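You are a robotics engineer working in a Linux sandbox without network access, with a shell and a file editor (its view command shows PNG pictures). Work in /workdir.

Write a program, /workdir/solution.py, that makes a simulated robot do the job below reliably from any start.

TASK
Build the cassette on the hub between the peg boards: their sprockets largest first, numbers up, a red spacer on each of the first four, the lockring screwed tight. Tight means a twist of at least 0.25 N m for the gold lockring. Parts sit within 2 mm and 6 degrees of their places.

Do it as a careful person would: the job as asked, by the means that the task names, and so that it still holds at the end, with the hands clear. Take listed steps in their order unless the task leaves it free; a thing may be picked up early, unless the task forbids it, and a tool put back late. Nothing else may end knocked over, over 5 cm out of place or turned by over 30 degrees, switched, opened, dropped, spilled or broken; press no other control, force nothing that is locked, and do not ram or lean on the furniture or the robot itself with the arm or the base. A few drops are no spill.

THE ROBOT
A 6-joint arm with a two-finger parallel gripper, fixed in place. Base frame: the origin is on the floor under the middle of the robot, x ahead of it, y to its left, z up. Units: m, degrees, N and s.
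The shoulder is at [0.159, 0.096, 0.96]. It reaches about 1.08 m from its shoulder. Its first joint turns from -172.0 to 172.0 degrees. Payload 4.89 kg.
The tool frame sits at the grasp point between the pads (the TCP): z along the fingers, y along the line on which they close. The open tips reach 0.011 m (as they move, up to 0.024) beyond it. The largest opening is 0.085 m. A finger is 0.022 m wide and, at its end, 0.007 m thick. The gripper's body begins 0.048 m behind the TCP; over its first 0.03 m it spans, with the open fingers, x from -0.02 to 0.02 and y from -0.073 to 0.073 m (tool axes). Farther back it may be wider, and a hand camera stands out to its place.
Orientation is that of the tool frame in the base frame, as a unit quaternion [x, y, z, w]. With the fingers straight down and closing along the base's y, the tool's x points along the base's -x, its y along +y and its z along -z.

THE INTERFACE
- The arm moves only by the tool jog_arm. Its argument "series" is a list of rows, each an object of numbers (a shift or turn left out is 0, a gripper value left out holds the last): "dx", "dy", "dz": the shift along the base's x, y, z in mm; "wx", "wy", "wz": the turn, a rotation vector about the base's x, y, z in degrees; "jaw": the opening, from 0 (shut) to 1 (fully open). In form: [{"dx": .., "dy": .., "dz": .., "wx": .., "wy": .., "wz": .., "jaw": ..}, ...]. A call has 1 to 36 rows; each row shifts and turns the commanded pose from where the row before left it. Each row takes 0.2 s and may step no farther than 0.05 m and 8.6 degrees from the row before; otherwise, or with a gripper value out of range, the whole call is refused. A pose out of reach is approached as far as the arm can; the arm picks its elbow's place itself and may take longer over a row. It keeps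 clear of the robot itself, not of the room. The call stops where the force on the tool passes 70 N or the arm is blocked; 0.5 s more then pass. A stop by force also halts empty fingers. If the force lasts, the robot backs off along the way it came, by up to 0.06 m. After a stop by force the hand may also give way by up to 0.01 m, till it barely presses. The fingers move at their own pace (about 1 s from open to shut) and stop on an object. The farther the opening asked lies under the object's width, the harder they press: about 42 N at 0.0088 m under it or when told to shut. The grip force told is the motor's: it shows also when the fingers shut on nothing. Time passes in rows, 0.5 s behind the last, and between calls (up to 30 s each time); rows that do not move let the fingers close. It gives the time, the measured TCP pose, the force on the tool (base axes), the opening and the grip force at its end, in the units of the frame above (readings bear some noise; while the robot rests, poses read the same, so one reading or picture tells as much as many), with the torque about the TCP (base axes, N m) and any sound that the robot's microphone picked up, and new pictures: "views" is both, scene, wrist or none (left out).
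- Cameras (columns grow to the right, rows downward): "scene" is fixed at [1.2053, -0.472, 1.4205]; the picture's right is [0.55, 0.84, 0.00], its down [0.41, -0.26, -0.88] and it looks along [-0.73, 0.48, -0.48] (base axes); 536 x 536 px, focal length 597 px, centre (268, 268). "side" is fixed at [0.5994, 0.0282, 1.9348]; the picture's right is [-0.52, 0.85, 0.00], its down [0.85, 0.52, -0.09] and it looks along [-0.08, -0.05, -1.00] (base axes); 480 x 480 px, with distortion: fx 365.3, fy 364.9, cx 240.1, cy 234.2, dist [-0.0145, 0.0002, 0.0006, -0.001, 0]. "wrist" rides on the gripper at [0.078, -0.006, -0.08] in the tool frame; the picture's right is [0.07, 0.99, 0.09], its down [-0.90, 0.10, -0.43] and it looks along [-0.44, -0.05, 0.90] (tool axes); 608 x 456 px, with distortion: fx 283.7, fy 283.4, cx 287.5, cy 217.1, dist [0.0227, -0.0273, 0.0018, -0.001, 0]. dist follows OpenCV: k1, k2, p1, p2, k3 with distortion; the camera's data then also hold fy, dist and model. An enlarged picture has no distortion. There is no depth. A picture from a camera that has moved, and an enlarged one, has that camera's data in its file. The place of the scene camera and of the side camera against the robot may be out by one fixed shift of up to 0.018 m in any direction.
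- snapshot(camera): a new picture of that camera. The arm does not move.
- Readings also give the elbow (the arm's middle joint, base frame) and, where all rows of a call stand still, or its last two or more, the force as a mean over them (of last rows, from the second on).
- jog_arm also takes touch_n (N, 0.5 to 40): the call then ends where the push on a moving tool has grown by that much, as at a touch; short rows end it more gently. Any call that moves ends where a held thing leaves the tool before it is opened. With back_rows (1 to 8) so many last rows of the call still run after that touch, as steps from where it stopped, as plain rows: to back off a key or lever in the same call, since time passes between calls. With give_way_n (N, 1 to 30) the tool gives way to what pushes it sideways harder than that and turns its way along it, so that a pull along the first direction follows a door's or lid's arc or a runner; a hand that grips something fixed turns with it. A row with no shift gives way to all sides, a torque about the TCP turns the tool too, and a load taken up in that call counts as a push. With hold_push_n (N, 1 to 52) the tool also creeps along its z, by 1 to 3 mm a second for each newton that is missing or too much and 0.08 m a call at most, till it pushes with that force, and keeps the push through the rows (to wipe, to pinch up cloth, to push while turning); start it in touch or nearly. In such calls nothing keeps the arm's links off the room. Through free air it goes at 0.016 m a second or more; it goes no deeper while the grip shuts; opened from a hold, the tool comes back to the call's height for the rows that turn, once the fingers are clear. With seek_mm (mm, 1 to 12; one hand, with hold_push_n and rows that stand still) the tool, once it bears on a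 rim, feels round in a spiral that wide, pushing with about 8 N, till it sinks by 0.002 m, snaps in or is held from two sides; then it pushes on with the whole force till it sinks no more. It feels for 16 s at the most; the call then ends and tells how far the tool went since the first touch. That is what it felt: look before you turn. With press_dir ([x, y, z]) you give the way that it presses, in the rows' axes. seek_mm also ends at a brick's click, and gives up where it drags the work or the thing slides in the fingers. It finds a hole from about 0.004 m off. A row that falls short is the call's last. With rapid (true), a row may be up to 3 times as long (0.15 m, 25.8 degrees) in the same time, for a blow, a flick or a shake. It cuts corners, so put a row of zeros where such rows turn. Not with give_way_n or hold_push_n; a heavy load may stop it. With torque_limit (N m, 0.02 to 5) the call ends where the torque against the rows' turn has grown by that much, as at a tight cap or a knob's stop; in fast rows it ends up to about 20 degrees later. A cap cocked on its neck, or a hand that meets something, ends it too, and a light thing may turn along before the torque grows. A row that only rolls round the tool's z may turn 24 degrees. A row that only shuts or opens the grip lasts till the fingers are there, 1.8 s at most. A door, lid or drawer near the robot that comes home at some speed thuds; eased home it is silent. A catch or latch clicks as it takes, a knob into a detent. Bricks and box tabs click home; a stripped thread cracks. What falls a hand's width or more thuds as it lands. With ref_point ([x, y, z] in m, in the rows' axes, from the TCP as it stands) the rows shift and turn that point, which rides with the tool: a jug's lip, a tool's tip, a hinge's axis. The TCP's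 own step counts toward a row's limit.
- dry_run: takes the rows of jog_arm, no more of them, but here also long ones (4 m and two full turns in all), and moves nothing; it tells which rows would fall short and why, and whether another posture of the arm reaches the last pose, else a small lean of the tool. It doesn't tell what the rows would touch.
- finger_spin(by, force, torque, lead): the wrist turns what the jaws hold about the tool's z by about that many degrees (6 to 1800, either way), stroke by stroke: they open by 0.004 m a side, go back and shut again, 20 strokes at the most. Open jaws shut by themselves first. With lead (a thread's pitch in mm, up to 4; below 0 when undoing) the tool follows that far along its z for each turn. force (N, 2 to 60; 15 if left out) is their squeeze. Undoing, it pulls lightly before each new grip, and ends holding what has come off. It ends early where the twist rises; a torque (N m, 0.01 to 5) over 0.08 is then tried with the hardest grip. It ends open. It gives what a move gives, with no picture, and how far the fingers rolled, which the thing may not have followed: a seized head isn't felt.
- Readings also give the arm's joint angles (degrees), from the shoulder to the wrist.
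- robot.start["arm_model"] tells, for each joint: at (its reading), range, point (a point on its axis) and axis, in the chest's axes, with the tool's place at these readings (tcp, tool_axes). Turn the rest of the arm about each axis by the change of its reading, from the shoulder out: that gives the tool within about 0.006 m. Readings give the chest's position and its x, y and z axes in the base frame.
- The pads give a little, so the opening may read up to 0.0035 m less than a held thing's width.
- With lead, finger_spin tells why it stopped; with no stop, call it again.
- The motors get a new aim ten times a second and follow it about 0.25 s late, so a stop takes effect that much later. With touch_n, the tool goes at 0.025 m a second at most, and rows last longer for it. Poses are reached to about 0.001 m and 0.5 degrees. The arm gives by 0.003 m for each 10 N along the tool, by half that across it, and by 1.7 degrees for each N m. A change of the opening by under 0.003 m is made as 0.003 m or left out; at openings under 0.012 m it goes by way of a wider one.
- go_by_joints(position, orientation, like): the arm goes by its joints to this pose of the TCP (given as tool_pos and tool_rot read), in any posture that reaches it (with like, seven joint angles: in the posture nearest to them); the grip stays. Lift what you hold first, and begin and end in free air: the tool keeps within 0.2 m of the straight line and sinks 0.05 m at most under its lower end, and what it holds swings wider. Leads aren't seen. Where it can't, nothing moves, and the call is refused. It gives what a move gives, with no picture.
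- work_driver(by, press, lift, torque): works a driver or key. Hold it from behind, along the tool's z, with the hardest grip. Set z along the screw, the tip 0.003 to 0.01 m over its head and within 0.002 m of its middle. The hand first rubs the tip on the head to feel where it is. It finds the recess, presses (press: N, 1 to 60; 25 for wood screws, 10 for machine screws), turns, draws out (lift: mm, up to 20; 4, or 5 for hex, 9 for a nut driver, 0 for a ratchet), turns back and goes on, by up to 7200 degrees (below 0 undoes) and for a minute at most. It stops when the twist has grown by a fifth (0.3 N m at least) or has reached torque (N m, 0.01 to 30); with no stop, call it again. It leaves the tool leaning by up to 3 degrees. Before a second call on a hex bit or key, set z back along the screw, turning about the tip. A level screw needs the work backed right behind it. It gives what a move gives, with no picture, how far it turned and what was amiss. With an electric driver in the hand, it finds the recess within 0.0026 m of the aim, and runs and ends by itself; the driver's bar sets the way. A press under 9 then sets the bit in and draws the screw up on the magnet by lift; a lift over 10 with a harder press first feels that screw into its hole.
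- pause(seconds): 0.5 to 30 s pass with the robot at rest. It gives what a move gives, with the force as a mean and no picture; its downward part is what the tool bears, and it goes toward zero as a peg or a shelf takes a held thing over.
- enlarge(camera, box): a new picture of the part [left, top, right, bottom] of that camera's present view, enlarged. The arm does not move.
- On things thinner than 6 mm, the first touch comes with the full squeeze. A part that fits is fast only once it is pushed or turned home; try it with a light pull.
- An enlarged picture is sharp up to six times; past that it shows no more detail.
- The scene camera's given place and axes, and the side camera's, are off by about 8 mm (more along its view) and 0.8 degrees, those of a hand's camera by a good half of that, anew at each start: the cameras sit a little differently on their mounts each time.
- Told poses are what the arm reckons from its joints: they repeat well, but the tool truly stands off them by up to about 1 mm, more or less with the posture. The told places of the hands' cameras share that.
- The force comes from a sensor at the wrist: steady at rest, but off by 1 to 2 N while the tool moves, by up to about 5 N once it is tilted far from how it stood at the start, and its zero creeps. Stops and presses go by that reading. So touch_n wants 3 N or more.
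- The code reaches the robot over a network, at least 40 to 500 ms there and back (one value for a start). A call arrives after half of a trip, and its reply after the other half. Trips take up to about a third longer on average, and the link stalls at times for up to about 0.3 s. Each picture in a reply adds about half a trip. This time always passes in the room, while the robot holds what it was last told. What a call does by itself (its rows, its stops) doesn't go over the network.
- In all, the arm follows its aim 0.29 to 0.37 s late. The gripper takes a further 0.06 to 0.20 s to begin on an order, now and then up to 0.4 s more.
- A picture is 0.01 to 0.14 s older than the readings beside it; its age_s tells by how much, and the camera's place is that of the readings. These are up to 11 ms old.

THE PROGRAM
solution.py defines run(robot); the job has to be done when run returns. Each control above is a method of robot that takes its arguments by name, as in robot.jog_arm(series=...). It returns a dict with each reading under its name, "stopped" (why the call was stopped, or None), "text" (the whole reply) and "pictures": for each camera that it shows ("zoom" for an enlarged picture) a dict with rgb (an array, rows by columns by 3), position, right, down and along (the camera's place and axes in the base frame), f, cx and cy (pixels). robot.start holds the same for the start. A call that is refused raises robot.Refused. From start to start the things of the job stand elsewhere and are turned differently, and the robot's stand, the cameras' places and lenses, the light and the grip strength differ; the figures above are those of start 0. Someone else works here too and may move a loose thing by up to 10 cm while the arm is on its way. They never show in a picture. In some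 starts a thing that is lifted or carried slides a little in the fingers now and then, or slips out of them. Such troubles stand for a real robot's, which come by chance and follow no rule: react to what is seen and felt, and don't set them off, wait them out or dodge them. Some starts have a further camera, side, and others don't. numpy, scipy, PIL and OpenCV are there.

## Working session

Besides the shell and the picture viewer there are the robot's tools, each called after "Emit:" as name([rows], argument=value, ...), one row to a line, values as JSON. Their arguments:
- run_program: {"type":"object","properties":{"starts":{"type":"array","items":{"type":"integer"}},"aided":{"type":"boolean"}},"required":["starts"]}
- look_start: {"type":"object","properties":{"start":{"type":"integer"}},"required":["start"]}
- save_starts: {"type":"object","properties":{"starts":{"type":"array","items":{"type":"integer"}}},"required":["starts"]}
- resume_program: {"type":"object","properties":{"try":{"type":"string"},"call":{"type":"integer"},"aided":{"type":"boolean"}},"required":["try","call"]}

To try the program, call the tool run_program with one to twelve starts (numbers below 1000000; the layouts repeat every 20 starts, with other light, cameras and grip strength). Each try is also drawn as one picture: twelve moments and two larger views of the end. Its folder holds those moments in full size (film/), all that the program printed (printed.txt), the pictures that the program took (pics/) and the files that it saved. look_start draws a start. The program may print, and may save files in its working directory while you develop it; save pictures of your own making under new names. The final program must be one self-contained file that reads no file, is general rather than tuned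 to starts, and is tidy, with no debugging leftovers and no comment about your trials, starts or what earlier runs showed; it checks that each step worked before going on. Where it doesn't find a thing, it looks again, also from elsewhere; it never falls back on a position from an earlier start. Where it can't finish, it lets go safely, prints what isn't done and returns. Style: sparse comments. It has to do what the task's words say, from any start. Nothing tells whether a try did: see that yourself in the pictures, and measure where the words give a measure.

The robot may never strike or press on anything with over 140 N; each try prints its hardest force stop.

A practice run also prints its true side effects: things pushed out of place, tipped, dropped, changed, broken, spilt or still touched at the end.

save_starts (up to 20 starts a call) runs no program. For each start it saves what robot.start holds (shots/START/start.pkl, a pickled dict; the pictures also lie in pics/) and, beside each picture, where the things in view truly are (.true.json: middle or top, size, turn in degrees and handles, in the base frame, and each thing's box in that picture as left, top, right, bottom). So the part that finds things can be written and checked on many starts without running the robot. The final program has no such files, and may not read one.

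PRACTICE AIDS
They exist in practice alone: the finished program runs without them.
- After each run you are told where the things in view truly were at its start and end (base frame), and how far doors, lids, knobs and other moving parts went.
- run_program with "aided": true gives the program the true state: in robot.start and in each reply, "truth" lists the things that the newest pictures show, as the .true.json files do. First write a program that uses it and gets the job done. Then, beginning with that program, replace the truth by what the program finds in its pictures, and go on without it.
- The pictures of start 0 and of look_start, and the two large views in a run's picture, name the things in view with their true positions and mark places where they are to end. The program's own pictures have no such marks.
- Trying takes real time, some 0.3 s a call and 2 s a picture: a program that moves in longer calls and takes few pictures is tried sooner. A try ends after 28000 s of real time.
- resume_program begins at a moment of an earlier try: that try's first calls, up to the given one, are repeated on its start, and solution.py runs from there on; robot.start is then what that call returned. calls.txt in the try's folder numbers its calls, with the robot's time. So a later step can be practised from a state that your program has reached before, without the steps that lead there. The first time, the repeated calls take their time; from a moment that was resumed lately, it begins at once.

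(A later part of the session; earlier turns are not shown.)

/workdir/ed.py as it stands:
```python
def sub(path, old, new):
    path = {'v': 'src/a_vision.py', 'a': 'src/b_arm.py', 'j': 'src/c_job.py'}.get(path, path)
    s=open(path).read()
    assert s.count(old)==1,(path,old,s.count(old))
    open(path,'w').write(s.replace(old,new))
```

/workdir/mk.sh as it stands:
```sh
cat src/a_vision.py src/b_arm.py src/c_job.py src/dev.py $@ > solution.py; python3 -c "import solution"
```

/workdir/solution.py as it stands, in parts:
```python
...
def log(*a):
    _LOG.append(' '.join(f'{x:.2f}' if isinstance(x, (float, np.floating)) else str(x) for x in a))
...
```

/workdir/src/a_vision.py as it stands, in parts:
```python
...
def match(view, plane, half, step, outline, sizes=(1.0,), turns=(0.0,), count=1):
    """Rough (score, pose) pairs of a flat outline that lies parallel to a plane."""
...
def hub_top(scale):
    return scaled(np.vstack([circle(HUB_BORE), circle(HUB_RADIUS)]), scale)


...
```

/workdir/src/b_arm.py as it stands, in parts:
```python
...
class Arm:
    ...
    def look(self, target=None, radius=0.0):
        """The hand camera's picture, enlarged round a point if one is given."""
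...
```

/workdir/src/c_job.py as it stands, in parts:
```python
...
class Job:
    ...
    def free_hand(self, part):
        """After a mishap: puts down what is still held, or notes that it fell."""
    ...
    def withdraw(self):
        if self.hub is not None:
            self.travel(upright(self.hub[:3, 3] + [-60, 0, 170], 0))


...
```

```bash
cd /workdir && sed -n 271,520p src/c_job.py; cat lg.py; cat ed.py
```

```text
        clearance = 4 + PAD_HALF_WIDTH * np.sin(np.radians(tilt_of(inv(before) @ tool @ DOWN)))
        push = 2.2 * shallow
        astray = self.is_new_place(before)
        if astray:
            self.misses.append(tool)
        arm.grip(width + 9)
        self.travel(backed(tool, depth + clearance + 4), astray or shallow)
        if not self.recognise(part, before, 5) or norm(part.pose - before) > 4 or norm(turn_between(before, part.pose)) > 6:
            raise Trouble(f"the {part.name} has moved")
        held = inv(tool) @ before
        short = self.straddle(backed(part.pose @ inv(held), -push), width, depth + push, clearance) - push
        if short > 0.7 * depth:
            raise Trouble(f"a finger landed on something beside the {part.name}")
        arm.grip(width - SQUEEZE)
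        log(' shut', arm.opening, 'expect', width, arm.force, arm.reply['grasp_force'])
        if abs(arm.opening - width) > 4:
            raise Trouble(f"the fingers missed the {part.name}")
        self.held, self.origin = frame((0, 0, max(0, short))) @ held, arm.pose
        self.lift(part)
        self.check_grip(part)

    def lift(self, part):
        arm = self.arm
        if self.on_hub(part.pose):
            level = spin(yaw_of(part.pose), (*self.hub[:2, 3], part.pose[2, 3] + 2)) @ inv(self.held)
            way = [level, raised(level, max(0, self.hub[2, 3] - part.pose[2, 3]) + 12)]
        elif self.is_new_place(part.pose) or part.kind == "lockring":
            way = [raised(arm.aim, 14)]
        else:
            # A small circle frees the bore from the peg, or it could drag the loose board along.
            way = [frame(polar(2.2, angle, 1)) @ arm.aim for angle in range(0, 361, 36)]
            way += [raised(arm.aim, height) for height in (1, 14)]
        arm.go(*way, step=1.5, rest=2, touch_n=15)

    def check_grip(self, part):
        """Measures anew how the part sits in the fingers."""
        arm = self.arm
        view = arm.look((arm.pose @ self.held)[:3, 3], part.radius + 10)
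        support, pose = locate(view, part, arm.pose @ self.held, 12)
        held = inv(arm.pose) @ pose
        log(' hand', support, held[:3, 3] - self.held[:3, 3], turn_between(self.held, held), 'w', arm.opening, 'vs hub', pose[:3, 3] - self.hub[:3, 3], tilt_of(pose), 'F', arm.force)
        if support < SEEN or held[2, 3] > tip_reach(arm.opening) + 3:
            raise Trouble(f"the {part.name} is not seen in the fingers")
        self.held, part.pose = held, pose

    def let_go(self, part):
        part.pose = self.arm.pose @ self.held
        self.arm.grip(self.arm.opening + 9)
        self.held = None

    def free_hand(self, part):
        """After a mishap: puts down what is still held, or notes that it fell."""
        arm = self.arm
        if self.held is None:
            if arm.reply["grasp_force"] > 5:
                arm.grip(max(arm.opening, 2 * part.radius) + 9)
            return
        arm.move(rest=3)
        if arm.opening < arm.asked + SQUEEZE / 2:
            self.held = None
            part.pose, self.lost_near = None, (arm.pose + self.origin)[:2, 3] / 2
            return
        try:
            if apart(arm.aim, self.origin) > 5:
                self.travel(raised(self.origin, part.radius + 10), feel=True)
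            arm.move(self.origin, step=2, touch_n=4)
        except Trouble:
            arm.move(raised(arm.aim, self.bench - arm.aim[2, 3]), step=4, touch_n=4)
        self.let_go(part)

    # ---- turning over

    def lies_face_down(self, part):
        for turn in (50, -50):
            if not part.face_up:
                self.confirm(part, part.pose, (turn,))
        return not part.face_up

    def row(self):
        """A frame on the bench amid the pegs, with its y along their rows."""
        places = np.array([home[:2, 3] for home in self.homes])
        along = np.linalg.svd(places - places.mean(0))[2][0]
        return spin(wrap(np.degrees(np.arctan2(along[1], along[0])) - 90, 180), (*places.mean(0), self.bench))

    def bare_spot(self, part):
        """A place beyond the boards where the part has room to lie."""
        for end in sorted((self.row() @ frame((0, side, 0)) for side in (-450, 450)), key=lambda end: abs(norm(end[:2, 3]) - 740)):
            self.travel(end @ upright((-80, 0, 250), 0))
            points, room = clearances(self.arm.look(end[:3, 3], 170), end, 170)
            room = np.min([room] + [norm(points[:, :2] - home[:2, 3], axis=1) - 45 for home in self.homes], axis=0)
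            best = (np.minimum(room, part.radius + 40) - 0.2 * norm(points - end[:3, 3], axis=1)).argmax()
            log('FLIP spot', points[best] - end[:3, 3], room[best], posture(upright(points[best] + [0, 0, 50], 0))[0])
            if room[best] > part.radius + 20 and posture(upright(points[best] + [0, 0, 50], 0))[0] < 0:
                return spin(yaw_of(end), points[best])
        raise Lost(f"there is no room to turn the {part.name} over")

    def turn_over(self, part):
        """One step of it: the part is laid on a bare spot, or stood on its edge there so that it tips over."""
        arm = self.arm
        if self.spot is None:
            self.spot = self.bare_spot(part)
            return
        log('FLIP', part.name, part.pose[:3, 3] - self.spot[:3, 3], tilt_of(part.pose))
        if apart(part.pose, self.spot) > 25:
            self.pick(part)
            tool = spin(yaw_of(DOWN @ self.held), self.spot[:3, 3]) @ inv(self.held)
        else:
            self.misses = []
            self.pick(part, (62,), yaw_of(self.spot) + 180)
            tool = self.spot @ frame((0.7 * part.radius, 0, 0), (0, -46, 0)) @ DOWN
        edge = put(tool @ self.held, np.vstack([part.rim[:, :3] - [0, 0, z] for z in (0, part.band)]))
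        tool = raised(tool, self.bench + max(1 - edge[:, 2].min(), 2 - put(tool, hand_points(arm.opening))[:, 2].min()))
        self.travel(raised(tool, 40))
        arm.move(tool, step=3, touch_n=4)
        log(' set', arm.pose[:3, 3] - tool[:3, 3], arm.force, arm.opening)
        self.let_go(part)
        arm.go(backed(arm.aim, 60), step=6)
        part.pose, self.lost_near = None, self.spot[:2, 3]

    # ---- placing

    def tool_for(self, part, height, back=0.0, dip=0.0):
        """The tool pose that holds the part's underside over the hub, set back and with its near edge dipped."""
        yaw = yaw_of(DOWN @ self.held)
        if part.teeth:
            yaw -= wrap(yaw - yaw_of(self.hub), SPLINE_PITCH)
        underside = frame(self.hub[:3, 3] + [-back, 0, height], (0, -dip, 0))
        return underside @ spin(yaw, (0, 0, part.height)) @ inv(self.held)

    def lowest(self, part):
        """How low the held part's underside can go before it, or a fingertip, meets the stack."""
        points = put(self.tool_for(part, 0), hand_points(self.arm.opening))
        tips = points[norm(points[:, :2] - self.hub[:2, 3], axis=1) < 55, 2].min()
        return max(self.seat_of(part)[2, 3] - part.height - self.hub[2, 3], self.floor - tips) + 0.8

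    def thread_on(self, part):
        """Starts the held part on the hub. A thin sprocket is hooked on by its near edge first."""
        arm = self.arm
        self.carry(self.tool_for(part, 17))
        for _ in range(5):
            self.check_grip(part)
            depth = max(-3.7 if part.kind == "spacer" else -3, self.lowest(part))
            path = [(max(4, depth + 2), 0, 0), (depth, 0, 0)]
            if part.teeth and part.height == part.band and depth < -1.5:
                path[:1] = (5, 2, 6), (0.3, 2, 6), (0.3, -0.7, 6), (-1.5, -0.5, 3)
            way = [self.tool_for(part, *point) for point in path]
            arm.settle(way[0])
            arm.move(*way[1:], step=1, rest=2, touch_n=8)
            self.check_grip(part)
            under = put(part.pose, (0, 0, -part.height)) - self.hub[:3, 3]
            if under[2] < depth + 1.3 and norm(under[:2]) < 1.5 and tilt_of(part.pose) < 5:
                return under[2]
            arm.go(raised(arm.aim, 8), step=2, rest=2)
        raise Trouble(f"the {part.name} does not go onto the hub")

    def place(self, part):
        arm = self.arm
        height = self.thread_on(part)
        yaw = yaw_of(part.pose) - (wrap(yaw_of(part.pose) - yaw_of(self.hub), SPLINE_PITCH) if part.teeth else 0)
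        tool = spin(yaw, (*self.hub[:2, 3], part.pose[2, 3])) @ inv(self.held)
        goal = raised(tool, min(0, self.lowest(part) - height))
        arm.move(tool, goal, step=1.5, touch_n=5)
        log(' down', self.lowest(part), arm.pose[:3, 3] - goal[:3, 3], arm.force)
        self.let_go(part)
        part.pose = self.seat_of(part) @ spin(yaw)

    def screw_down(self, part):
        arm = self.arm
        width = 2 * part.radius
        tool = upright((*self.hub[:2, 3], part.pose[2, 3] + tip_reach(width) - part.band + 3), 0)
        arm.grip(width + 9)
        self.travel(backed(tool, 14))
        if self.straddle(tool, width, part.band - 3) > 2:
            raise Trouble("a finger landed on the lockring")
        arm.grip(0)
        arm.move(backed(arm.aim, -2), step=0.7, touch_n=4)
        for torque in (TIGHTENING_TORQUE, TIGHTENING_TORQUE, 0.9 * TIGHTENING_TORQUE):
            self.twists += 1
            if self.twists > 6:
                raise Lost("the lockring does not come tight")
            stop = arm.twist(torque)
            if stop:
                self.tight = "torque asked" in stop
                break

    def install(self, part):
        """Looks where the part is and does what is still missing, until it is seen in its place."""
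        self.misses = []
        for _ in range(10):
            try:
                self.find(part)
                if self.lies_face_down(part):
                    self.turn_over(part)
                elif self.is_seated(part, part.pose) and (self.tight or part.kind != "lockring"):
                    return
                elif part.kind == "lockring" and self.is_seated(part, part.pose, aside=2, above=5.5, tilt=5):
                    self.screw_down(part)
                else:
                    self.pick(part)
                    self.place(part)
            except Lost:
                raise
            except Trouble as trouble:
                log('TROUBLE', trouble, self.arm.pose[:3, 3] - self.hub[:3, 3], self.arm.opening)
                self.free_hand(part)
        raise Trouble(f"the {part.name} could not be put in its place")

    def build(self):
        self.find_hub()
        for k, teeth in enumerate(TEETH):
            self.waiting.append(Part("sprocket", self.scale, teeth))
            if k < SPACERS:
                self.waiting.append(Part("spacer", self.scale))
        self.waiting.append(Part("lockring", self.scale))
        for spot in BOARD_SPOTS:
            self.scan(self.waiting, self.hub[:2, 3] + spot, 185)
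        self.homes = [part.pose for part in self.waiting if part.pose is not None]
        log('inventory', len(self.homes))
        while self.waiting:
            part = self.waiting[0]
            self.install(part)
            log('DONE', part.name)
            self.stack.append(self.waiting.pop(0))
            self.level += part.height
            if part.teeth:
                self.floor = self.level

    def withdraw(self):
        if self.hub is not None:
            self.travel(upright(self.hub[:3, 3] + [-60, 0, 170], 0))


def run(robot):
    job = Job(robot)
    try:
        job.build()
        print("The cassette is built and its lockring is tight.")
    except (Trouble, robot.Refused) as trouble:
        print(f"Not done: {trouble}. Still to fit:", ", ".join(part.name for part in job.waiting) or "everything")
    try:
        job.withdraw()
    except (Trouble, robot.Refused) as trouble:
        print(f"The hand could not be withdrawn: {trouble}.")
import sys,re,glob
import numpy as np
def arr(s): return np.array(s.split(),float)
for d in sorted(sum([glob.glob(f'runs/{a}*') for a in sys.argv[1:]],[]),key=lambda d:(d[:8],int(d.split('start')[-1].split('_')[0]))):
    try: L=open(d+'/log.txt').read().split('\n')
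    except FileNotFoundError: print(d,'no log'); continue
    out=[];view=None;n=0;seats=[];sup=[];t=0;name=''
    for l in L:
        m=re.match(r'\s+#view (\d+) t=([\d.]+)',l)
        if m: view=m.group(1);t=m.group(2); continue
        A=re.findall(r'\[([-\d. e+]*)\]',l)
        if l.startswith('hub'): s=l.split()[-1]
        elif l.startswith('inventory') and l!='inventory 11': out.append(l)
        elif l.startswith('DONE'): n+=1
        elif l.startswith((' hand')):
            sup.append(float(l.split()[1]))
            if np.abs(arr(A[0])).max()>1.6 or np.abs(arr(A[1])[:2]).max()>2.5: out.append(f'#{n} v{view} slid {arr(A[0]).round(1)} {arr(A[1]).round(0)}')
        elif l.startswith(' seat'):
            o=arr(A[0]); tl=float(l.split(']')[1].split()[0])
            if (abs(o[2])>1.3 or tl>3 or np.hypot(*o[:2])>1.5):
                if not(n==10 and 1<o[2]<4 and tl<3): out.append(f'#{n} v{view} unseated {l[6:]}')
            else: seats.append(o[2])
        elif l.startswith(('TROUBLE','CRASH','DROP','FLIP','SEARCH')): out.append(f'#{n} v{view} '+l.replace('; the commanded pose is now the measured one','')[:150])
        elif 'NOTE' in l and 'as much as was asked' not in l and 'torque asked' not in l and 'left the tool' not in l: out.append(f'#{n} v{view} '+l.strip()[:120])
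    print(d[5:],'s',s,'done',n,'t',t,'seat z %.1f..%.1f'%(min(seats or [0]),max(seats or [0])),'hand>=',min(sup or [0]),open(d+'/printed.txt').read().strip()[:70].replace('The cassette is built and its lockring is tight.','OK'))
    for o in out[:14]: print('    ',o)
def sub(path, old, new):
    path = {'v': 'src/a_vision.py', 'a': 'src/b_arm.py', 'j': 'src/c_job.py'}.get(path, path)
    s=open(path).read()
    assert s.count(old)==1,(path,old,s.count(old))
    open(path,'w').write(s.replace(old,new))
```

```bash
cd /workdir && cat > /tmp/e.py <<'EOF'
from ed import sub
sub('j', '''    def withdraw(self):
        if self.hub is not None:
''', '''    def withdraw(self):
        if self.waiting:
            self.free_hand(self.waiting[0])
        if self.hub is not None:
''')
sub('j', '''                options += match(arm.look(top[:3, 3], 70), top, 45, 0.6, hub_top(1), np.arange(0.85, 1.16, 0.03))
                log('blue', yaw, spot, options[-1][0], options[-1][1][:3, 3])
                options[-1] = options[-1][0], spot
''', '''                score = match(arm.look(top[:3, 3], 70), top, 45, 0.6, hub_top(1), np.arange(0.85, 1.16, 0.03))[0][0]
                log('blue', yaw, spot, score)
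                options.append((score, spot))
''')
EOF
PYTHONPATH=. python3 /tmp/e.py
cat > clean.sh <<'EOF'
cat src/a_vision.py src/b_arm.py src/c_job.py | grep -vE '^\s*(if .*: )?log\(' > solution.py; python3 -c "import solution"; grep -nE '(^|[^.])\blog\(' solution.py
EOF
sh clean.sh; wc solution.py; python3 -m pyflakes solution.py 2>&1 | head; sh mk.sh; wc solution.py
```

```text
 1125  6384 52541 solution.py
python3.13: No module named pyflakes
 1178  6746 56031 solution.py
```

```bash
cd /workdir && ls runs | tail -5 && sh mk.sh && wc solution.py && grep -n "def withdraw" -A6 solution.py && grep -c "DROP" solution.py
```

```text
020_start36
021_start31
022_start31
023_start31
024_start31
 1178  6746 56031 solution.py
1130:    def withdraw(self):
1131-        if self.waiting:
1132-            self.free_hand(self.waiting[0])
1133-        if self.hub is not None:
1134-            self.travel(upright(self.hub[:3, 3] + [-60, 0, 170], 0))
1135-
1136-
0
```

Emit:
run_program(starts=[52,53,54,55,56,57,58,59,60,61,62,63])

```text
start 52: the program ran to its end; ended at 784 s after 313 calls; force stops 0; side effects: none; picture: runs/025_start52/film.png
truly, at the start (base frame, m): twenty-one tooth sprocket middle [0.578, 0.156, 0.925], turned 91.0 degrees; red cassette spacer middle [0.493, -0.02, 0.898], turned -86.0 degrees; nineteen tooth sprocket middle [0.599, 0.027, 0.898], turned 135.0 degrees; red cassette spacer middle [0.537, -0.483, 0.898], turned -73.0 degrees; seventeen tooth sprocket middle [0.636, -0.341, 0.898], turned 95.0 degrees; red cassette spacer middle [0.524, -0.325, 0.898], turned -79.0 degrees; fifteen tooth sprocket middle [0.641, -0.477, 0.925], turned 77.0 degrees; red cassette spacer middle [0.529, -0.402, 0.898], turned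 -69.0 degrees; thirteen tooth sprocket middle [0.469, 0.14, 0.898], turned -45.0 degrees; eleven tooth sprocket middle [0.486, 0.057, 0.899], turned -46.0 degrees; gold lockring middle [0.531, -0.09, 0.884], turned 158.0 degrees; peg board middle [0.535, 0.07, 0.902], turned -81.0 degrees; rim gauge arm middle [0.764, 0.157, 1.014], turned to 60.0 degrees (shut 0.0, open 60.0)
truly, at the end (base frame, m): twenty-one tooth sprocket middle [0.586, -0.176, 0.954], turned 117.0 degrees; red cassette spacer middle [0.586, -0.176, 0.972], turned -85.0 degrees; nineteen tooth sprocket middle [0.586, -0.176, 0.959], turned 117.0 degrees; red cassette spacer middle [0.586, -0.176, 0.962], turned -76.0 degrees; seventeen tooth sprocket middle [0.586, -0.176, 0.964], turned 117.0 degrees; red cassette spacer middle [0.586, -0.176, 0.956], turned -75.0 degrees; fifteen tooth sprocket middle [0.586, -0.176, 0.97], turned 77.0 degrees; red cassette spacer middle [0.586, -0.176, 0.967], turned -65.0 degrees; thirteen tooth sprocket middle [0.586, -0.176, 0.975], turned -43.0 degrees; eleven tooth sprocket middle [0.586, -0.176, 0.978], turned -43.0 degrees; gold lockring middle [0.586, -0.176, 0.983], turned -12.0 degrees; greasy cog middle [0.747, -0.096, 0.882], turned 27.0 degrees; peg board middle [0.585, -0.404, 0.902], turned -86.0 degrees; greasy chain middle [0.763, -0.225, 0.883], turned -173.0 degrees; peg board middle [0.537, 0.072, 0.902], turned -80.0 degrees; greasy cog middle [0.735, 0.004, 0.881], turned -173.0 degrees
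truly, parts that move: rim gauge arm turns from 0 (shut) to 60 (open) degrees: 60 at the start, 60 to 60 on the way, 60 at the end; spares top drawer slides from 0 (shut) to 420 (open) mm: 0 at the start, 0 to 0 on the way, 0 at the end; hub bearing slides from 0 (shut) to 7 (open) mm: 0 at the start, 0 to 0 on the way, 0 at the end; spares fourth drawer slides from 0 (shut) to 420 (open) mm: 0 at the start, 0 to 0 on the way, 0 at the end
The cassette is built and its lockring is tight.

start 53: the program ran to its end; ended at 848 s after 328 calls; force stops 0; side effects: none; picture: runs/025_start53/film.png
truly, at the start (base frame, m): twenty-one tooth sprocket middle [0.605, 0.172, 0.934], turned 117.0 degrees; red cassette spacer middle [0.508, 0.085, 0.908], turned 98.0 degrees; nineteen tooth sprocket middle [0.559, -0.425, 0.934], turned 58.0 degrees; red cassette spacer middle [0.516, 0.004, 0.908], turned 78.0 degrees; seventeen tooth sprocket middle [0.618, 0.048, 0.907], turned 76.0 degrees; red cassette spacer middle [0.461, -0.387, 0.908], turned -122.0 degrees; fifteen tooth sprocket middle [0.611, -0.307, 0.907], turned -124.0 degrees; red cassette spacer middle [0.492, -0.309, 0.908], turned -119.0 degrees; thirteen tooth sprocket middle [0.499, 0.159, 0.907], turned 74.0 degrees; eleven tooth sprocket middle [0.516, -0.245, 0.909], turned 94.0 degrees; gold lockring middle [0.481, -0.128, 0.894], turned -40.0 degrees; peg board middle [0.559, 0.091, 0.912], turned -83.0 degrees; rim gauge arm middle [0.806, 0.149, 1.024], turned to 60.0 degrees (shut 0.0, open 60.0)
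truly, at the end (base frame, m): twenty-one tooth sprocket middle [0.577, -0.152, 0.963], turned 108.0 degrees; red cassette spacer middle [0.577, -0.152, 0.97], turned 106.0 degrees; nineteen tooth sprocket middle [0.577, -0.152, 0.968], turned 28.0 degrees; red cassette spacer middle [0.577, -0.152, 0.976], turned 74.0 degrees; seventeen tooth sprocket middle [0.577, -0.152, 0.973], turned 68.0 degrees; red cassette spacer middle [0.577, -0.152, 0.981], turned -123.0 degrees; fifteen tooth sprocket middle [0.577, -0.152, 0.978], turned -132.0 degrees; red cassette spacer middle [0.577, -0.152, 0.965], turned -119.0 degrees; thirteen tooth sprocket middle [0.577, -0.152, 0.983], turned 28.0 degrees; eleven tooth sprocket middle [0.577, -0.152, 0.987], turned 68.0 degrees; gold lockring middle [0.577, -0.152, 0.992], turned 176.0 degrees; peg board middle [0.541, -0.336, 0.912], turned -112.0 degrees; greasy cog middle [0.749, -0.098, 0.891], turned -162.0 degrees; greasy chain middle [0.744, -0.228, 0.893], turned 178.0 degrees; peg board middle [0.56, 0.09, 0.912], turned -84.0 degrees; greasy cog middle [0.753, 0.002, 0.891], turned 178.0 degrees
truly, parts that move: rim gauge arm turns from 0 (shut) to 60 (open) degrees: 60 at the start, 60 to 60 on the way, 60 at the end; bare wheel turns from 0 (shut) to 360 (open) degrees: -0 at the start, -0 to -0 on the way, -0 at the end
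The cassette is built and its lockring is tight.

start 54: the program ran to its end; ended at 669 s after 276 calls; force stops 0; side effects: none; picture: runs/025_start54/film.png
truly, at the start (base frame, m): twenty-one tooth sprocket middle [0.635, -0.493, 0.938], turned -91.0 degrees; red cassette spacer middle [0.478, 0.077, 0.911], turned 62.0 degrees; nineteen tooth sprocket middle [0.586, 0.154, 0.938], turned -86.0 degrees; red cassette spacer middle [0.467, 0.001, 0.911], turned 114.0 degrees; seventeen tooth sprocket middle [0.617, -0.358, 0.91], turned 93.0 degrees; red cassette spacer middle [0.503, -0.346, 0.911], turned 114.0 degrees; fifteen tooth sprocket middle [0.576, 0.021, 0.91], turned 89.0 degrees; red cassette spacer middle [0.533, -0.51, 0.911], turned 104.0 degrees; thirteen tooth sprocket middle [0.477, 0.16, 0.91], turned 102.0 degrees; eleven tooth sprocket middle [0.517, -0.422, 0.912], turned -49.0 degrees; gold lockring middle [0.539, -0.088, 0.896], turned -152.0 degrees; peg board middle [0.528, 0.077, 0.915], turned -95.0 degrees; rim gauge arm middle [0.754, 0.148, 1.026], turned to 60.0 degrees (shut 0.0, open 60.0); rim gauge feeler middle [0.811, 0.187, 1.027], slid to -0.0 (shut 0.0, open 0.006); greasy cog middle [0.718, -0.004, 0.893], turned -176.0 degrees
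truly, at the end (base frame, m): twenty-one tooth sprocket middle [0.56, -0.176, 0.968], turned -86.0 degrees; red cassette spacer middle [0.56, -0.176, 0.981], turned 63.0 degrees; nineteen tooth sprocket middle [0.56, -0.176, 0.973], turned -86.0 degrees; red cassette spacer middle [0.56, -0.176, 0.986], turned 112.0 degrees; seventeen tooth sprocket middle [0.56, -0.176, 0.978], turned 114.0 degrees; red cassette spacer middle [0.56, -0.176, 0.97], turned 111.0 degrees; fifteen tooth sprocket middle [0.56, -0.176, 0.984], turned 75.0 degrees; red cassette spacer middle [0.56, -0.176, 0.976], turned 106.0 degrees; thirteen tooth sprocket middle [0.56, -0.176, 0.989], turned 114.0 degrees; eleven tooth sprocket middle [0.56, -0.176, 0.993], turned -46.0 degrees; gold lockring middle [0.56, -0.176, 0.997], turned -113.0 degrees; greasy cog middle [0.725, -0.104, 0.893], turned -156.0 degrees; greasy chain middle [0.735, -0.233, 0.895], turned -176.0 degrees; peg board middle [0.571, -0.421, 0.915], turned -81.0 degrees; peg board middle [0.526, 0.08, 0.915], turned -94.0 degrees; greasy cog middle [0.718, -0.004, 0.893], turned -176.0 degrees
truly, parts that move: rim gauge arm turns from 0 (shut) to 60 (open) degrees: 60 at the start, 60 to 60 on the way, 60 at the end; rim gauge feeler slides from 0 (shut) to 6 (open) mm: -0 at the start, -0 to -0 on the way, -0 at the end; ultrasonic bath start key slides from 0 (shut) to 3 (open) mm: -0 at the start, -0 to -0 on the way, -0 at the end; hub bearing slides from 0 (shut) to 8 (open) mm: 0 at the start, 0 to 0 on the way, 0 at the end; spares top drawer slides from 0 (shut) to 420 (open) mm: 0 at the start, 0 to 0 on the way, 0 at the end
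The cassette is built and its lockring is tight.

start 55: the program ran to its end; ended at 672 s after 277 calls; force stops 0; side effects: none; picture: runs/025_start55/film.png
truly, at the start (base frame, m): twenty-one tooth sprocket middle [0.66, -0.063, 0.929], turned -68.0 degrees; red cassette spacer middle [0.55, -0.15, 0.902], turned -96.0 degrees; nineteen tooth sprocket middle [0.569, -0.656, 0.929], turned -122.0 degrees; red cassette spacer middle [0.555, -0.228, 0.902], turned 99.0 degrees; seventeen tooth sprocket middle [0.624, -0.529, 0.902], turned -109.0 degrees; red cassette spacer middle [0.469, -0.614, 0.902], turned 60.0 degrees; fifteen tooth sprocket middle [0.662, -0.19, 0.902], turned 109.0 degrees; red cassette spacer middle [0.529, -0.463, 0.902], turned -134.0 degrees; thirteen tooth sprocket middle [0.552, -0.064, 0.902], turned -81.0 degrees; eleven tooth sprocket middle [0.5, -0.532, 0.903], turned -114.0 degrees; gold lockring middle [0.473, -0.379, 0.888], turned -162.0 degrees; rim gauge arm middle [0.844, -0.041, 1.018], turned to 60.0 degrees (shut 0.0, open 60.0); peg board middle [0.608, -0.142, 0.906], turned -87.0 degrees
truly, at the end (base frame, m): twenty-one tooth sprocket middle [0.597, -0.327, 0.959], turned -56.0 degrees; red cassette spacer middle [0.598, -0.327, 0.972], turned -97.0 degrees; nineteen tooth sprocket middle [0.598, -0.327, 0.964], turned -136.0 degrees; red cassette spacer middle [0.598, -0.327, 0.977], turned 112.0 degrees; seventeen tooth sprocket middle [0.598, -0.327, 0.969], turned -96.0 degrees; red cassette spacer middle [0.598, -0.327, 0.967], turned 60.0 degrees; fifteen tooth sprocket middle [0.598, -0.327, 0.975], turned 104.0 degrees; red cassette spacer middle [0.598, -0.327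, 0.961], turned -137.0 degrees; thirteen tooth sprocket middle [0.597, -0.327, 0.98], turned -56.0 degrees; eleven tooth sprocket middle [0.598, -0.327, 0.984], turned -96.0 degrees; gold lockring middle [0.598, -0.327, 0.988], turned 90.0 degrees; peg board middle [0.605, -0.142, 0.906], turned -88.0 degrees; peg board middle [0.548, -0.56, 0.906], turned -112.0 degrees; greasy cog middle [0.773, -0.284, 0.885], turned -166.0 degrees; greasy chain middle [0.803, -0.422, 0.887], turned -159.0 degrees; greasy cog middle [0.782, -0.184, 0.886], turned 174.0 degrees
truly, parts that move: rim gauge arm turns from 0 (shut) to 60 (open) degrees: 60 at the start, 60 to 60 on the way, 60 at the end; ultrasonic bath start key slides from 0 (shut) to 3 (open) mm: -0 at the start, -0 to -0 on the way, -0 at the end; spares top drawer slides from 0 (shut) to 420 (open) mm: 0 at the start, 0 to 0 on the way, 0 at the end
The cassette is built and its lockring is tight.

start 56: the program ran to its end; ended at 839 s after 318 calls; force stops 0; side effects: none; picture: runs/025_start56/film.png
truly, at the start (base frame, m): twenty-one tooth sprocket middle [0.742, 0.076, 0.924], turned -78.0 degrees; red cassette spacer middle [0.65, -0.02, 0.899], turned -85.0 degrees; nineteen tooth sprocket middle [0.764, -0.051, 0.898], turned -70.0 degrees; red cassette spacer middle [0.662, -0.091, 0.899], turned 93.0 degrees; seventeen tooth sprocket middle [0.68, -0.438, 0.898], turned 108.0 degrees; red cassette spacer middle [0.581, -0.409, 0.899], turned -92.0 degrees; fifteen tooth sprocket middle [0.684, -0.557, 0.924], turned -81.0 degrees; red cassette spacer middle [0.578, -0.484, 0.899], turned -87.0 degrees; thirteen tooth sprocket middle [0.637, 0.06, 0.898],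 turned 110.0 degrees; eleven tooth sprocket middle [0.578, -0.557, 0.9], turned 110.0 degrees; gold lockring middle [0.579, -0.193, 0.885], turned 74.0 degrees; peg board middle [0.702, -0.007, 0.902], turned -80.0 degrees
truly, at the end (base frame, m): twenty-one tooth sprocket middle [0.689, -0.234, 0.952], turned -89.0 degrees; red cassette spacer middle [0.689, -0.234, 0.959], turned -84.0 degrees; nineteen tooth sprocket middle [0.689, -0.234, 0.957], turned -89.0 degrees; red cassette spacer middle [0.689, -0.234, 0.964], turned 92.0 degrees; seventeen tooth sprocket middle [0.689, -0.234, 0.962], turned 111.0 degrees; red cassette spacer middle [0.689, -0.234, 0.954], turned -92.0 degrees; fifteen tooth sprocket middle [0.689, -0.234, 0.967], turned -89.0 degrees; red cassette spacer middle [0.689, -0.234, 0.969], turned -85.0 degrees; thirteen tooth sprocket middle [0.69, -0.234, 0.972], turned 111.0 degrees; eleven tooth sprocket middle [0.689, -0.234, 0.975], turned 111.0 degrees; gold lockring middle [0.689, -0.234, 0.979], turned 151.0 degrees; greasy chain middle [0.861, -0.3, 0.884], turned -179.0 degrees; greasy cog middle [0.858, -0.17, 0.882], turned -159.0 degrees; peg board middle [0.701, -0.005, 0.902], turned -81.0 degrees; peg board middle [0.63, -0.487, 0.902], turned -90.0 degrees; greasy cog middle [0.856, -0.071, 0.883], turned -179.0 degrees
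truly, parts that move: rim gauge arm turns from 0 (shut) to 60 (open) degrees: 60 at the start, 60 to 60 on the way, 60 at the end; ultrasonic bath start key slides from 0 (shut) to 3 (open) mm: -0 at the start, -0 to -0 on the way, -0 at the end; spares top drawer slides from 0 (shut) to 420 (open) mm: 0 at the start, 0 to 0 on the way, 0 at the end
The cassette is built and its lockring is tight.

start 57: the program ran to its end; ended at 776 s after 276 calls; force stops 0; side effects: none; picture: runs/025_start57/film.png
truly, at the start (base frame, m): twenty-one tooth sprocket middle [0.657, -0.318, 0.94], turned 131.0 degrees; red cassette spacer middle [0.452, 0.147, 0.913], turned 100.0 degrees; nineteen tooth sprocket middle [0.57, 0.116, 0.912], turned -132.0 degrees; red cassette spacer middle [0.466, 0.072, 0.913], turned 80.0 degrees; seventeen tooth sprocket middle [0.548, 0.254, 0.94], turned -109.0 degrees; red cassette spacer middle [0.566, -0.14, 0.913], turned 104.0 degrees; fifteen tooth sprocket middle [0.67, -0.182, 0.912], turned 102.0 degrees; red cassette spacer middle [0.555, -0.219, 0.913], turned 99.0 degrees; thirteen tooth sprocket middle [0.442, 0.231, 0.912], turned -59.0 degrees; eleven tooth sprocket middle [0.548, -0.303, 0.914], turned 69.0 degrees; gold lockring middle [0.51, -0.078, 0.898], turned -172.0 degrees; peg board middle [0.509, 0.164, 0.916], turned -81.0 degrees; rim gauge arm middle [0.742, 0.311, 1.028], turned to 60.0 degrees (shut 0.0, open 60.0)
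truly, at the end (base frame, m): twenty-one tooth sprocket middle [0.595, -0.037, 0.969], turned 123.0 degrees; red cassette spacer middle [0.595, -0.037, 0.983], turned 103.0 degrees; nineteen tooth sprocket middle [0.595, -0.037, 0.975], turned -118.0 degrees; red cassette spacer middle [0.595, -0.037, 0.988], turned 79.0 degrees; seventeen tooth sprocket middle [0.595, -0.037, 0.98], turned -118.0 degrees; red cassette spacer middle [0.595, -0.037, 0.972], turned 105.0 degrees; fifteen tooth sprocket middle [0.595, -0.037, 0.985], turned 122.0 degrees; red cassette spacer middle [0.595, -0.037, 0.977], turned 102.0 degrees; thirteen tooth sprocket middle [0.595, -0.037, 0.991], turned -38.0 degrees; eleven tooth sprocket middle [0.595, -0.037, 0.994], turned 82.0 degrees; gold lockring middle [0.595, -0.037, 0.999], turned 82.0 degrees; peg board middle [0.507, 0.162, 0.916], turned -81.0 degrees; peg board middle [0.612, -0.231, 0.916], turned -97.0 degrees; greasy cog middle [0.749, 0.058, 0.895], turned -148.0 degrees; greasy cog middle [0.727, 0.155, 0.895], turned 12.0 degrees; greasy chain middle [0.819, -0.057, 0.897], turned -162.0 degrees
truly, parts that move: rim gauge arm turns from 0 (shut) to 60 (open) degrees: 60 at the start, 60 to 60 on the way, 60 at the end; bare wheel turns from 0 (shut) to 360 (open) degrees: -0 at the start, -0 to -0 on the way, -0 at the end; spares top drawer slides from 0 (shut) to 420 (open) mm: 0 at the start, 0 to 0 on the way, 0 at the end
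The cassette is built and its lockring is tight.

start 58: the program ran to its end; ended at 705 s after 274 calls; force stops 0; side effects: none; picture: runs/025_start58/film.png
truly, at the start (base frame, m): twenty-one tooth sprocket middle [0.597, 0.136, 0.931], turned -65.0 degrees; red cassette spacer middle [0.526, 0.032, 0.906], turned 105.0 degrees; nineteen tooth sprocket middle [0.667, -0.455, 0.931], turned -94.0 degrees; red cassette spacer middle [0.562, -0.468, 0.906], turned 108.0 degrees; seventeen tooth sprocket middle [0.637, 0.018, 0.905], turned 95.0 degrees; red cassette spacer middle [0.55, -0.042, 0.906], turned 99.0 degrees; fifteen tooth sprocket middle [0.658, -0.329, 0.905], turned 123.0 degrees; red cassette spacer middle [0.56, -0.383, 0.906], turned -53.0 degrees; thirteen tooth sprocket middle [0.498, 0.103, 0.905], turned 123.0 degrees; eleven tooth sprocket middle [0.553, -0.309, 0.907], turned -76.0 degrees; gold lockring middle [0.531, -0.211, 0.892], turned 40.0 degrees; peg board middle [0.574, 0.052, 0.909], turned -70.0 degrees; rim gauge arm middle [0.801, 0.132, 1.022], turned to 60.0 degrees (shut 0.0, open 60.0); greasy cog middle [0.73, -0.133, 0.89], turned -136.0 degrees
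truly, at the end (base frame, m): twenty-one tooth sprocket middle [0.623, -0.201, 0.96], turned -83.0 degrees; red cassette spacer middle [0.623, -0.201, 0.972], turned 106.0 degrees; nineteen tooth sprocket middle [0.623, -0.201, 0.965], turned -124.0 degrees; red cassette spacer middle [0.622, -0.201, 0.967], turned 103.0 degrees; seventeen tooth sprocket middle [0.623, -0.201, 0.97], turned 116.0 degrees; red cassette spacer middle [0.622, -0.201, 0.977], turned 100.0 degrees; fifteen tooth sprocket middle [0.623, -0.201, 0.975], turned 117.0 degrees; red cassette spacer middle [0.623, -0.201, 0.962], turned -50.0 degrees; thirteen tooth sprocket middle [0.623, -0.201, 0.98], turned 116.0 degrees; eleven tooth sprocket middle [0.623, -0.201, 0.983], turned -83.0 degrees; gold lockring middle [0.623, -0.201, 0.988], turned 38.0 degrees; greasy cog middle [0.73, -0.133, 0.89], turned -136.0 degrees; peg board middle [0.61, -0.383, 0.909], turned -86.0 degrees; peg board middle [0.57, 0.048, 0.909], turned -71.0 degrees; greasy chain middle [0.843, -0.274, 0.892], turned 148.0 degrees; bare chain middle [0.82, -0.419, 0.892], turned -103.0 degrees
truly, parts that move: rim gauge arm turns from 0 (shut) to 60 (open) degrees: 60 at the start, 60 to 60 on the way, 60 at the end; rim gauge feeler slides from 0 (shut) to 6 (open) mm: -0 at the start, -0 to -0 on the way, -0 at the end; spares top drawer slides from 0 (shut) to 420 (open) mm: 71 at the start, 71 to 71 on the way, 71 at the end
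The cassette is built and its lockring is tight.

start 59: the program ran to its end; ended at 748 s after 277 calls; force stops 0; side effects: none; picture: runs/025_start59/film.png
truly, at the start (base frame, m): twenty-one tooth sprocket middle [0.714, -0.092, 0.928], turned -136.0 degrees; red cassette spacer middle [0.592, -0.144, 0.902], turned -106.0 degrees; nineteen tooth sprocket middle [0.55, -0.674, 0.928], turned 116.0 degrees; red cassette spacer middle [0.447, -0.671, 0.902], turned -88.0 degrees; seventeen tooth sprocket middle [0.683, -0.217, 0.901], turned 112.0 degrees; red cassette spacer middle [0.454, -0.515, 0.902], turned -92.0 degrees; fifteen tooth sprocket middle [0.556, -0.544, 0.901], turned 105.0 degrees; red cassette spacer middle [0.445, -0.589, 0.902], turned -102.0 degrees; thirteen tooth sprocket middle [0.613, -0.067, 0.901], turned 91.0 degrees; eleven tooth sprocket middle [0.576, -0.213, 0.903], turned 50.0 degrees; gold lockring middle [0.488, -0.42, 0.888], turned 133.0 degrees; peg board middle [0.5, -0.595, 0.906], turned -92.0 degrees
truly, at the end (base frame, m): twenty-one tooth sprocket middle [0.589, -0.374, 0.956], turned -145.0 degrees; red cassette spacer middle [0.589, -0.373, 0.974], turned -105.0 degrees; nineteen tooth sprocket middle [0.589, -0.373, 0.961], turned 96.0 degrees; red cassette spacer middle [0.589, -0.373, 0.959], turned -87.0 degrees; seventeen tooth sprocket middle [0.589, -0.374, 0.966], turned 95.0 degrees; red cassette spacer middle [0.589, -0.373, 0.964], turned -93.0 degrees; fifteen tooth sprocket middle [0.589, -0.374, 0.971], turned 96.0 degrees; red cassette spacer middle [0.589, -0.373, 0.969], turned -107.0 degrees; thirteen tooth sprocket middle [0.589, -0.374, 0.976], turned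 95.0 degrees; eleven tooth sprocket middle [0.589, -0.374, 0.98], turned 55.0 degrees; gold lockring middle [0.589, -0.373, 0.984], turned -68.0 degrees; greasy chain middle [0.698, -0.477, 0.887], turned 106.0 degrees; peg board middle [0.502, -0.596, 0.906], turned -92.0 degrees; peg board middle [0.645, -0.151, 0.906], turned -105.0 degrees; greasy cog middle [0.805, -0.375, 0.886], turned -177.0 degrees; greasy cog middle [0.793, -0.261, 0.885], turned 166.0 degrees
truly, parts that move: rim gauge arm turns from 0 (shut) to 60 (open) degrees: 60 at the start, 60 to 60 on the way, 60 at the end; spares top drawer slides from 0 (shut) to 420 (open) mm: 53.1 at the start, 53.1 to 53.1 on the way, 53.1 at the end; spares fourth drawer slides from 0 (shut) to 420 (open) mm: 70.3 at the start, 70.3 to 70.3 on the way, 70.3 at the end
The cassette is built and its lockring is tight.

start 60: the program ran to its end; ended at 814 s after 292 calls; force stops 0; side effects: none; picture: runs/025_start60/film.png
truly, at the start (base frame, m): twenty-one tooth sprocket middle [0.629, 0.256, 0.932], turned -96.0 degrees; red cassette spacer middle [0.532, 0.153, 0.906], turned 89.0 degrees; nineteen tooth sprocket middle [0.742, -0.341, 0.932], turned -68.0 degrees; red cassette spacer middle [0.547, 0.078, 0.906], turned 75.0 degrees; seventeen tooth sprocket middle [0.647, 0.129, 0.905], turned 91.0 degrees; red cassette spacer middle [0.631, -0.356, 0.906], turned -80.0 degrees; fifteen tooth sprocket middle [0.714, -0.21, 0.905], turned -76.0 degrees; red cassette spacer middle [0.619, -0.27, 0.906], turned -81.0 degrees; thirteen tooth sprocket middle [0.521, 0.237, 0.905], turned -87.0 degrees; eleven tooth sprocket middle [0.607, -0.197, 0.907], turned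 112.0 degrees; gold lockring middle [0.56, -0.078, 0.891], turned -121.0 degrees; peg board middle [0.673, -0.27, 0.909], turned -80.0 degrees
truly, at the end (base frame, m): twenty-one tooth sprocket middle [0.674, -0.019, 0.961], turned -120.0 degrees; red cassette spacer middle [0.675, -0.019, 0.975], turned 88.0 degrees; nineteen tooth sprocket middle [0.674, -0.019, 0.967], turned -80.0 degrees; red cassette spacer middle [0.674, -0.019, 0.98], turned 75.0 degrees; seventeen tooth sprocket middle [0.674, -0.019, 0.972], turned 159.0 degrees; red cassette spacer middle [0.674, -0.019, 0.964], turned -72.0 degrees; fifteen tooth sprocket middle [0.674, -0.019, 0.977], turned -81.0 degrees; red cassette spacer middle [0.675, -0.019, 0.969], turned -78.0 degrees; thirteen tooth sprocket middle [0.674, -0.019, 0.982], turned -82.0 degrees; eleven tooth sprocket middle [0.674, -0.019, 0.986], turned 119.0 degrees; gold lockring middle [0.675, -0.019, 0.991], turned -123.0 degrees; peg board middle [0.587, 0.169, 0.909], turned -81.0 degrees; greasy cog middle [0.833, 0.066, 0.889], turned -151.0 degrees; peg board middle [0.673, -0.272, 0.909], turned -81.0 degrees; greasy chain middle [0.873, -0.083, 0.891], turned -11.0 degrees; greasy cog middle [0.818, 0.165, 0.889], turned -171.0 degrees
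truly, parts that move: rim gauge arm turns from 0 (shut) to 60 (open) degrees: 60 at the start, 60 to 60 on the way, 60 at the end; bare wheel turns from 0 (shut) to 360 (open) degrees: -0 at the start, -0 to -0 on the way, -0 at the end; spares top drawer slides from 0 (shut) to 420 (open) mm: 0 at the start, 0 to 0 on the way, 0 at the end
The cassette is built and its lockring is tight.

start 61: the program ran to its end; ended at 722 s after 278 calls; force stops 0; side effects: none; picture: runs/025_start61/film.png
truly, at the start (base frame, m): twenty-one tooth sprocket middle [0.686, -0.038, 0.928], turned 77.0 degrees; red cassette spacer middle [0.504, -0.632, 0.902], turned 76.0 degrees; nineteen tooth sprocket middle [0.612, -0.64, 0.928], turned 80.0 degrees; red cassette spacer middle [0.557, -0.195, 0.902], turned -86.0 degrees; seventeen tooth sprocket middle [0.63, -0.509, 0.901], turned 103.0 degrees; red cassette spacer middle [0.522, -0.472, 0.902], turned -110.0 degrees; fifteen tooth sprocket middle [0.669, -0.17, 0.901], turned 93.0 degrees; red cassette spacer middle [0.517, -0.544, 0.902], turned -99.0 degrees; thirteen tooth sprocket middle [0.574, -0.032, 0.901], turned -94.0 degrees; eleven tooth sprocket middle [0.566, -0.114, 0.903], turned -94.0 degrees; gold lockring middle [0.516, -0.335, 0.887], turned 176.0 degrees; peg board middle [0.622, -0.115, 0.905], turned -96.0 degrees; rim gauge arm middle [0.877, -0.03, 1.017], turned to 60.0 degrees (shut 0.0, open 60.0); greasy cog middle [0.815, -0.173, 0.884], turned 174.0 degrees; greasy cog middle [0.805, -0.272, 0.884], turned 14.0 degrees
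truly, at the end (base frame, m): twenty-one tooth sprocket middle [0.63, -0.315, 0.958], turned 64.0 degrees; red cassette spacer middle [0.63, -0.315, 0.96], turned 73.0 degrees; nineteen tooth sprocket middle [0.63, -0.315, 0.963], turned 63.0 degrees; red cassette spacer middle [0.63, -0.315, 0.976], turned -83.0 degrees; seventeen tooth sprocket middle [0.63, -0.315, 0.968], turned 104.0 degrees; red cassette spacer middle [0.63, -0.315, 0.966], turned -106.0 degrees; fifteen tooth sprocket middle [0.63, -0.315, 0.974], turned 104.0 degrees; red cassette spacer middle [0.63, -0.315, 0.971], turned -101.0 degrees; thirteen tooth sprocket middle [0.63, -0.315, 0.979], turned -96.0 degrees; eleven tooth sprocket middle [0.63, -0.315, 0.983], turned -96.0 degrees; gold lockring middle [0.63, -0.315, 0.987], turned 129.0 degrees; peg board middle [0.619, -0.116, 0.905], turned -95.0 degrees; greasy cog middle [0.805, -0.272, 0.884], turned 14.0 degrees; greasy chain middle [0.792, -0.402, 0.886], turned -6.0 degrees; peg board middle [0.567, -0.558, 0.905], turned -96.0 degrees; greasy cog middle [0.815, -0.173, 0.884], turned 174.0 degrees
truly, parts that move: rim gauge arm turns from 0 (shut) to 60 (open) degrees: 60 at the start, 60 to 60 on the way, 60 at the end; spares top drawer slides from 0 (shut) to 420 (open) mm: 0 at the start, 0 to 0 on the way, 0 at the end
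The cassette is built and its lockring is tight.

start 62: the program ran to its end; ended at 720 s after 275 calls; force stops 0; side effects: none; picture: runs/025_start62/film.png
truly, at the start (base frame, m): twenty-one tooth sprocket middle [0.723, -0.432, 0.918], turned 78.0 degrees; red cassette spacer middle [0.563, 0.055, 0.893], turned -80.0 degrees; nineteen tooth sprocket middle [0.688, 0.092, 0.918], turned -97.0 degrees; red cassette spacer middle [0.541, -0.018, 0.893], turned 99.0 degrees; seventeen tooth sprocket middle [0.692, -0.308, 0.892], turned -92.0 degrees; red cassette spacer middle [0.586, -0.305, 0.893], turned -91.0 degrees; fifteen tooth sprocket middle [0.644, -0.025, 0.892], turned 116.0 degrees; red cassette spacer middle [0.619, -0.453, 0.893], turned -96.0 degrees; thirteen tooth sprocket middle [0.59, 0.13, 0.892], turned -101.0 degrees; eleven tooth sprocket middle [0.606, -0.38, 0.894], turned 115.0 degrees; gold lockring middle [0.573, -0.144, 0.879], turned 152.0 degrees
truly, at the end (base frame, m): twenty-one tooth sprocket middle [0.674, -0.187, 0.946], turned 79.0 degrees; red cassette spacer middle [0.674, -0.187, 0.963], turned -78.0 degrees; nineteen tooth sprocket middle [0.674, -0.186, 0.951], turned -121.0 degrees; red cassette spacer middle [0.674, -0.186, 0.958], turned 102.0 degrees; seventeen tooth sprocket middle [0.674, -0.186, 0.956], turned -121.0 degrees; red cassette spacer middle [0.674, -0.187, 0.949], turned -92.0 degrees; fifteen tooth sprocket middle [0.674, -0.187, 0.961], turned 119.0 degrees; red cassette spacer middle [0.674, -0.186, 0.954], turned -99.0 degrees; thirteen tooth sprocket middle [0.674, -0.186, 0.966], turned -120.0 degrees; eleven tooth sprocket middle [0.674, -0.186,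 0.969], turned 120.0 degrees; gold lockring middle [0.674, -0.186, 0.974], turned -84.0 degrees; peg board middle [0.655, -0.37, 0.896], turned -77.0 degrees; peg board middle [0.612, 0.04, 0.896], turned -110.0 degrees; greasy cog middle [0.831, -0.098, 0.876], turned -150.0 degrees; greasy chain middle [0.853, -0.226, 0.878], turned 10.0 degrees; greasy cog middle [0.814, 0.0, 0.876], turned -170.0 degrees
truly, parts that move: rim gauge arm turns from 0 (shut) to 60 (open) degrees: 60 at the start, 60 to 60 on the way, 60 at the end; hub bearing slides from 0 (shut) to 7 (open) mm: 0 at the start, 0 to 0 on the way, 0 at the end; spares top drawer slides from 0 (shut) to 420 (open) mm: 0 at the start, 0 to 0 on the way, 0 at the end
The cassette is built and its lockring is tight.

start 63: the program ran to its end; ended at 682 s after 286 calls; force stops 0; side effects: none; picture: runs/025_start63/film.png
truly, at the start (base frame, m): twenty-one tooth sprocket middle [0.555, 0.046, 0.925], turned 102.0 degrees; red cassette spacer middle [0.447, -0.034, 0.899], turned -98.0 degrees; nineteen tooth sprocket middle [0.569, -0.517, 0.925], turned -105.0 degrees; red cassette spacer middle [0.445, -0.103, 0.899], turned 101.0 degrees; seventeen tooth sprocket middle [0.549, -0.083, 0.899], turned -82.0 degrees; red cassette spacer middle [0.474, -0.545, 0.899], turned -67.0 degrees; fifteen tooth sprocket middle [0.54, -0.398, 0.899], turned -83.0 degrees; red cassette spacer middle [0.455, -0.468, 0.899], turned -103.0 degrees; thirteen tooth sprocket middle [0.45, 0.045, 0.899], turned -81.0 degrees; eleven tooth sprocket middle [0.436, -0.389, 0.9], turned 109.0 degrees; gold lockring middle [0.405, -0.241, 0.886], turned -112.0 degrees; peg board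 middle [0.498, -0.027, 0.903], turned -91.0 degrees; rim gauge arm middle [0.747, 0.027, 1.016], turned to 60.0 degrees (shut 0.0, open 60.0); greasy cog middle [0.696, -0.12, 0.884], turned 179.0 degrees; greasy cog middle [0.693, -0.22, 0.883], turned -161.0 degrees; bare wheel middle [0.882, 0.115, 1.217], turned to -0.0 degrees (shut 0.0, open 360.0)
truly, at the end (base frame, m): twenty-one tooth sprocket middle [0.522, -0.276, 0.952], turned 108.0 degrees; red cassette spacer middle [0.522, -0.276, 0.965], turned -102.0 degrees; nineteen tooth sprocket middle [0.522, -0.276, 0.957], turned -91.0 degrees; red cassette spacer middle [0.522, -0.276, 0.97], turned 104.0 degrees; seventeen tooth sprocket middle [0.522, -0.276, 0.963], turned -92.0 degrees; red cassette spacer middle [0.522, -0.276, 0.96], turned -69.0 degrees; fifteen tooth sprocket middle [0.522, -0.276, 0.968], turned -92.0 degrees; red cassette spacer middle [0.522, -0.276, 0.955], turned -106.0 degrees; thirteen tooth sprocket middle [0.522, -0.276, 0.973], turned -91.0 degrees; eleven tooth sprocket middle [0.522, -0.276, 0.976], turned 108.0 degrees; gold lockring middle [0.522, -0.276, 0.98], turned 141.0 degrees; peg board middle [0.503, -0.46, 0.903], turned -76.0 degrees; greasy chain middle [0.69, -0.35, 0.885], turned 179.0 degrees; greasy cog middle [0.693, -0.22, 0.883], turned -161.0 degrees; peg board middle [0.501, -0.031, 0.903], turned -92.0 degrees; greasy cog middle [0.696, -0.12, 0.884], turned 179.0 degrees
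truly, parts that move: rim gauge arm turns from 0 (shut) to 60 (open) degrees: 60 at the start, 60 to 60 on the way, 60 at the end; bare wheel turns from 0 (shut) to 360 (open) degrees: -0 at the start, -0 to -0 on the way, -0 at the end; spares top drawer slides from 0 (shut) to 420 (open) mm: 0 at the start, 0 to 0 on the way, 0 at the end; spares fourth drawer slides from 0 (shut) to 420 (open) mm: 44.1 at the start, 44.1 to 44.1 on the way, 44.1 at the end
The cassette is built and its lockring is tight.
```

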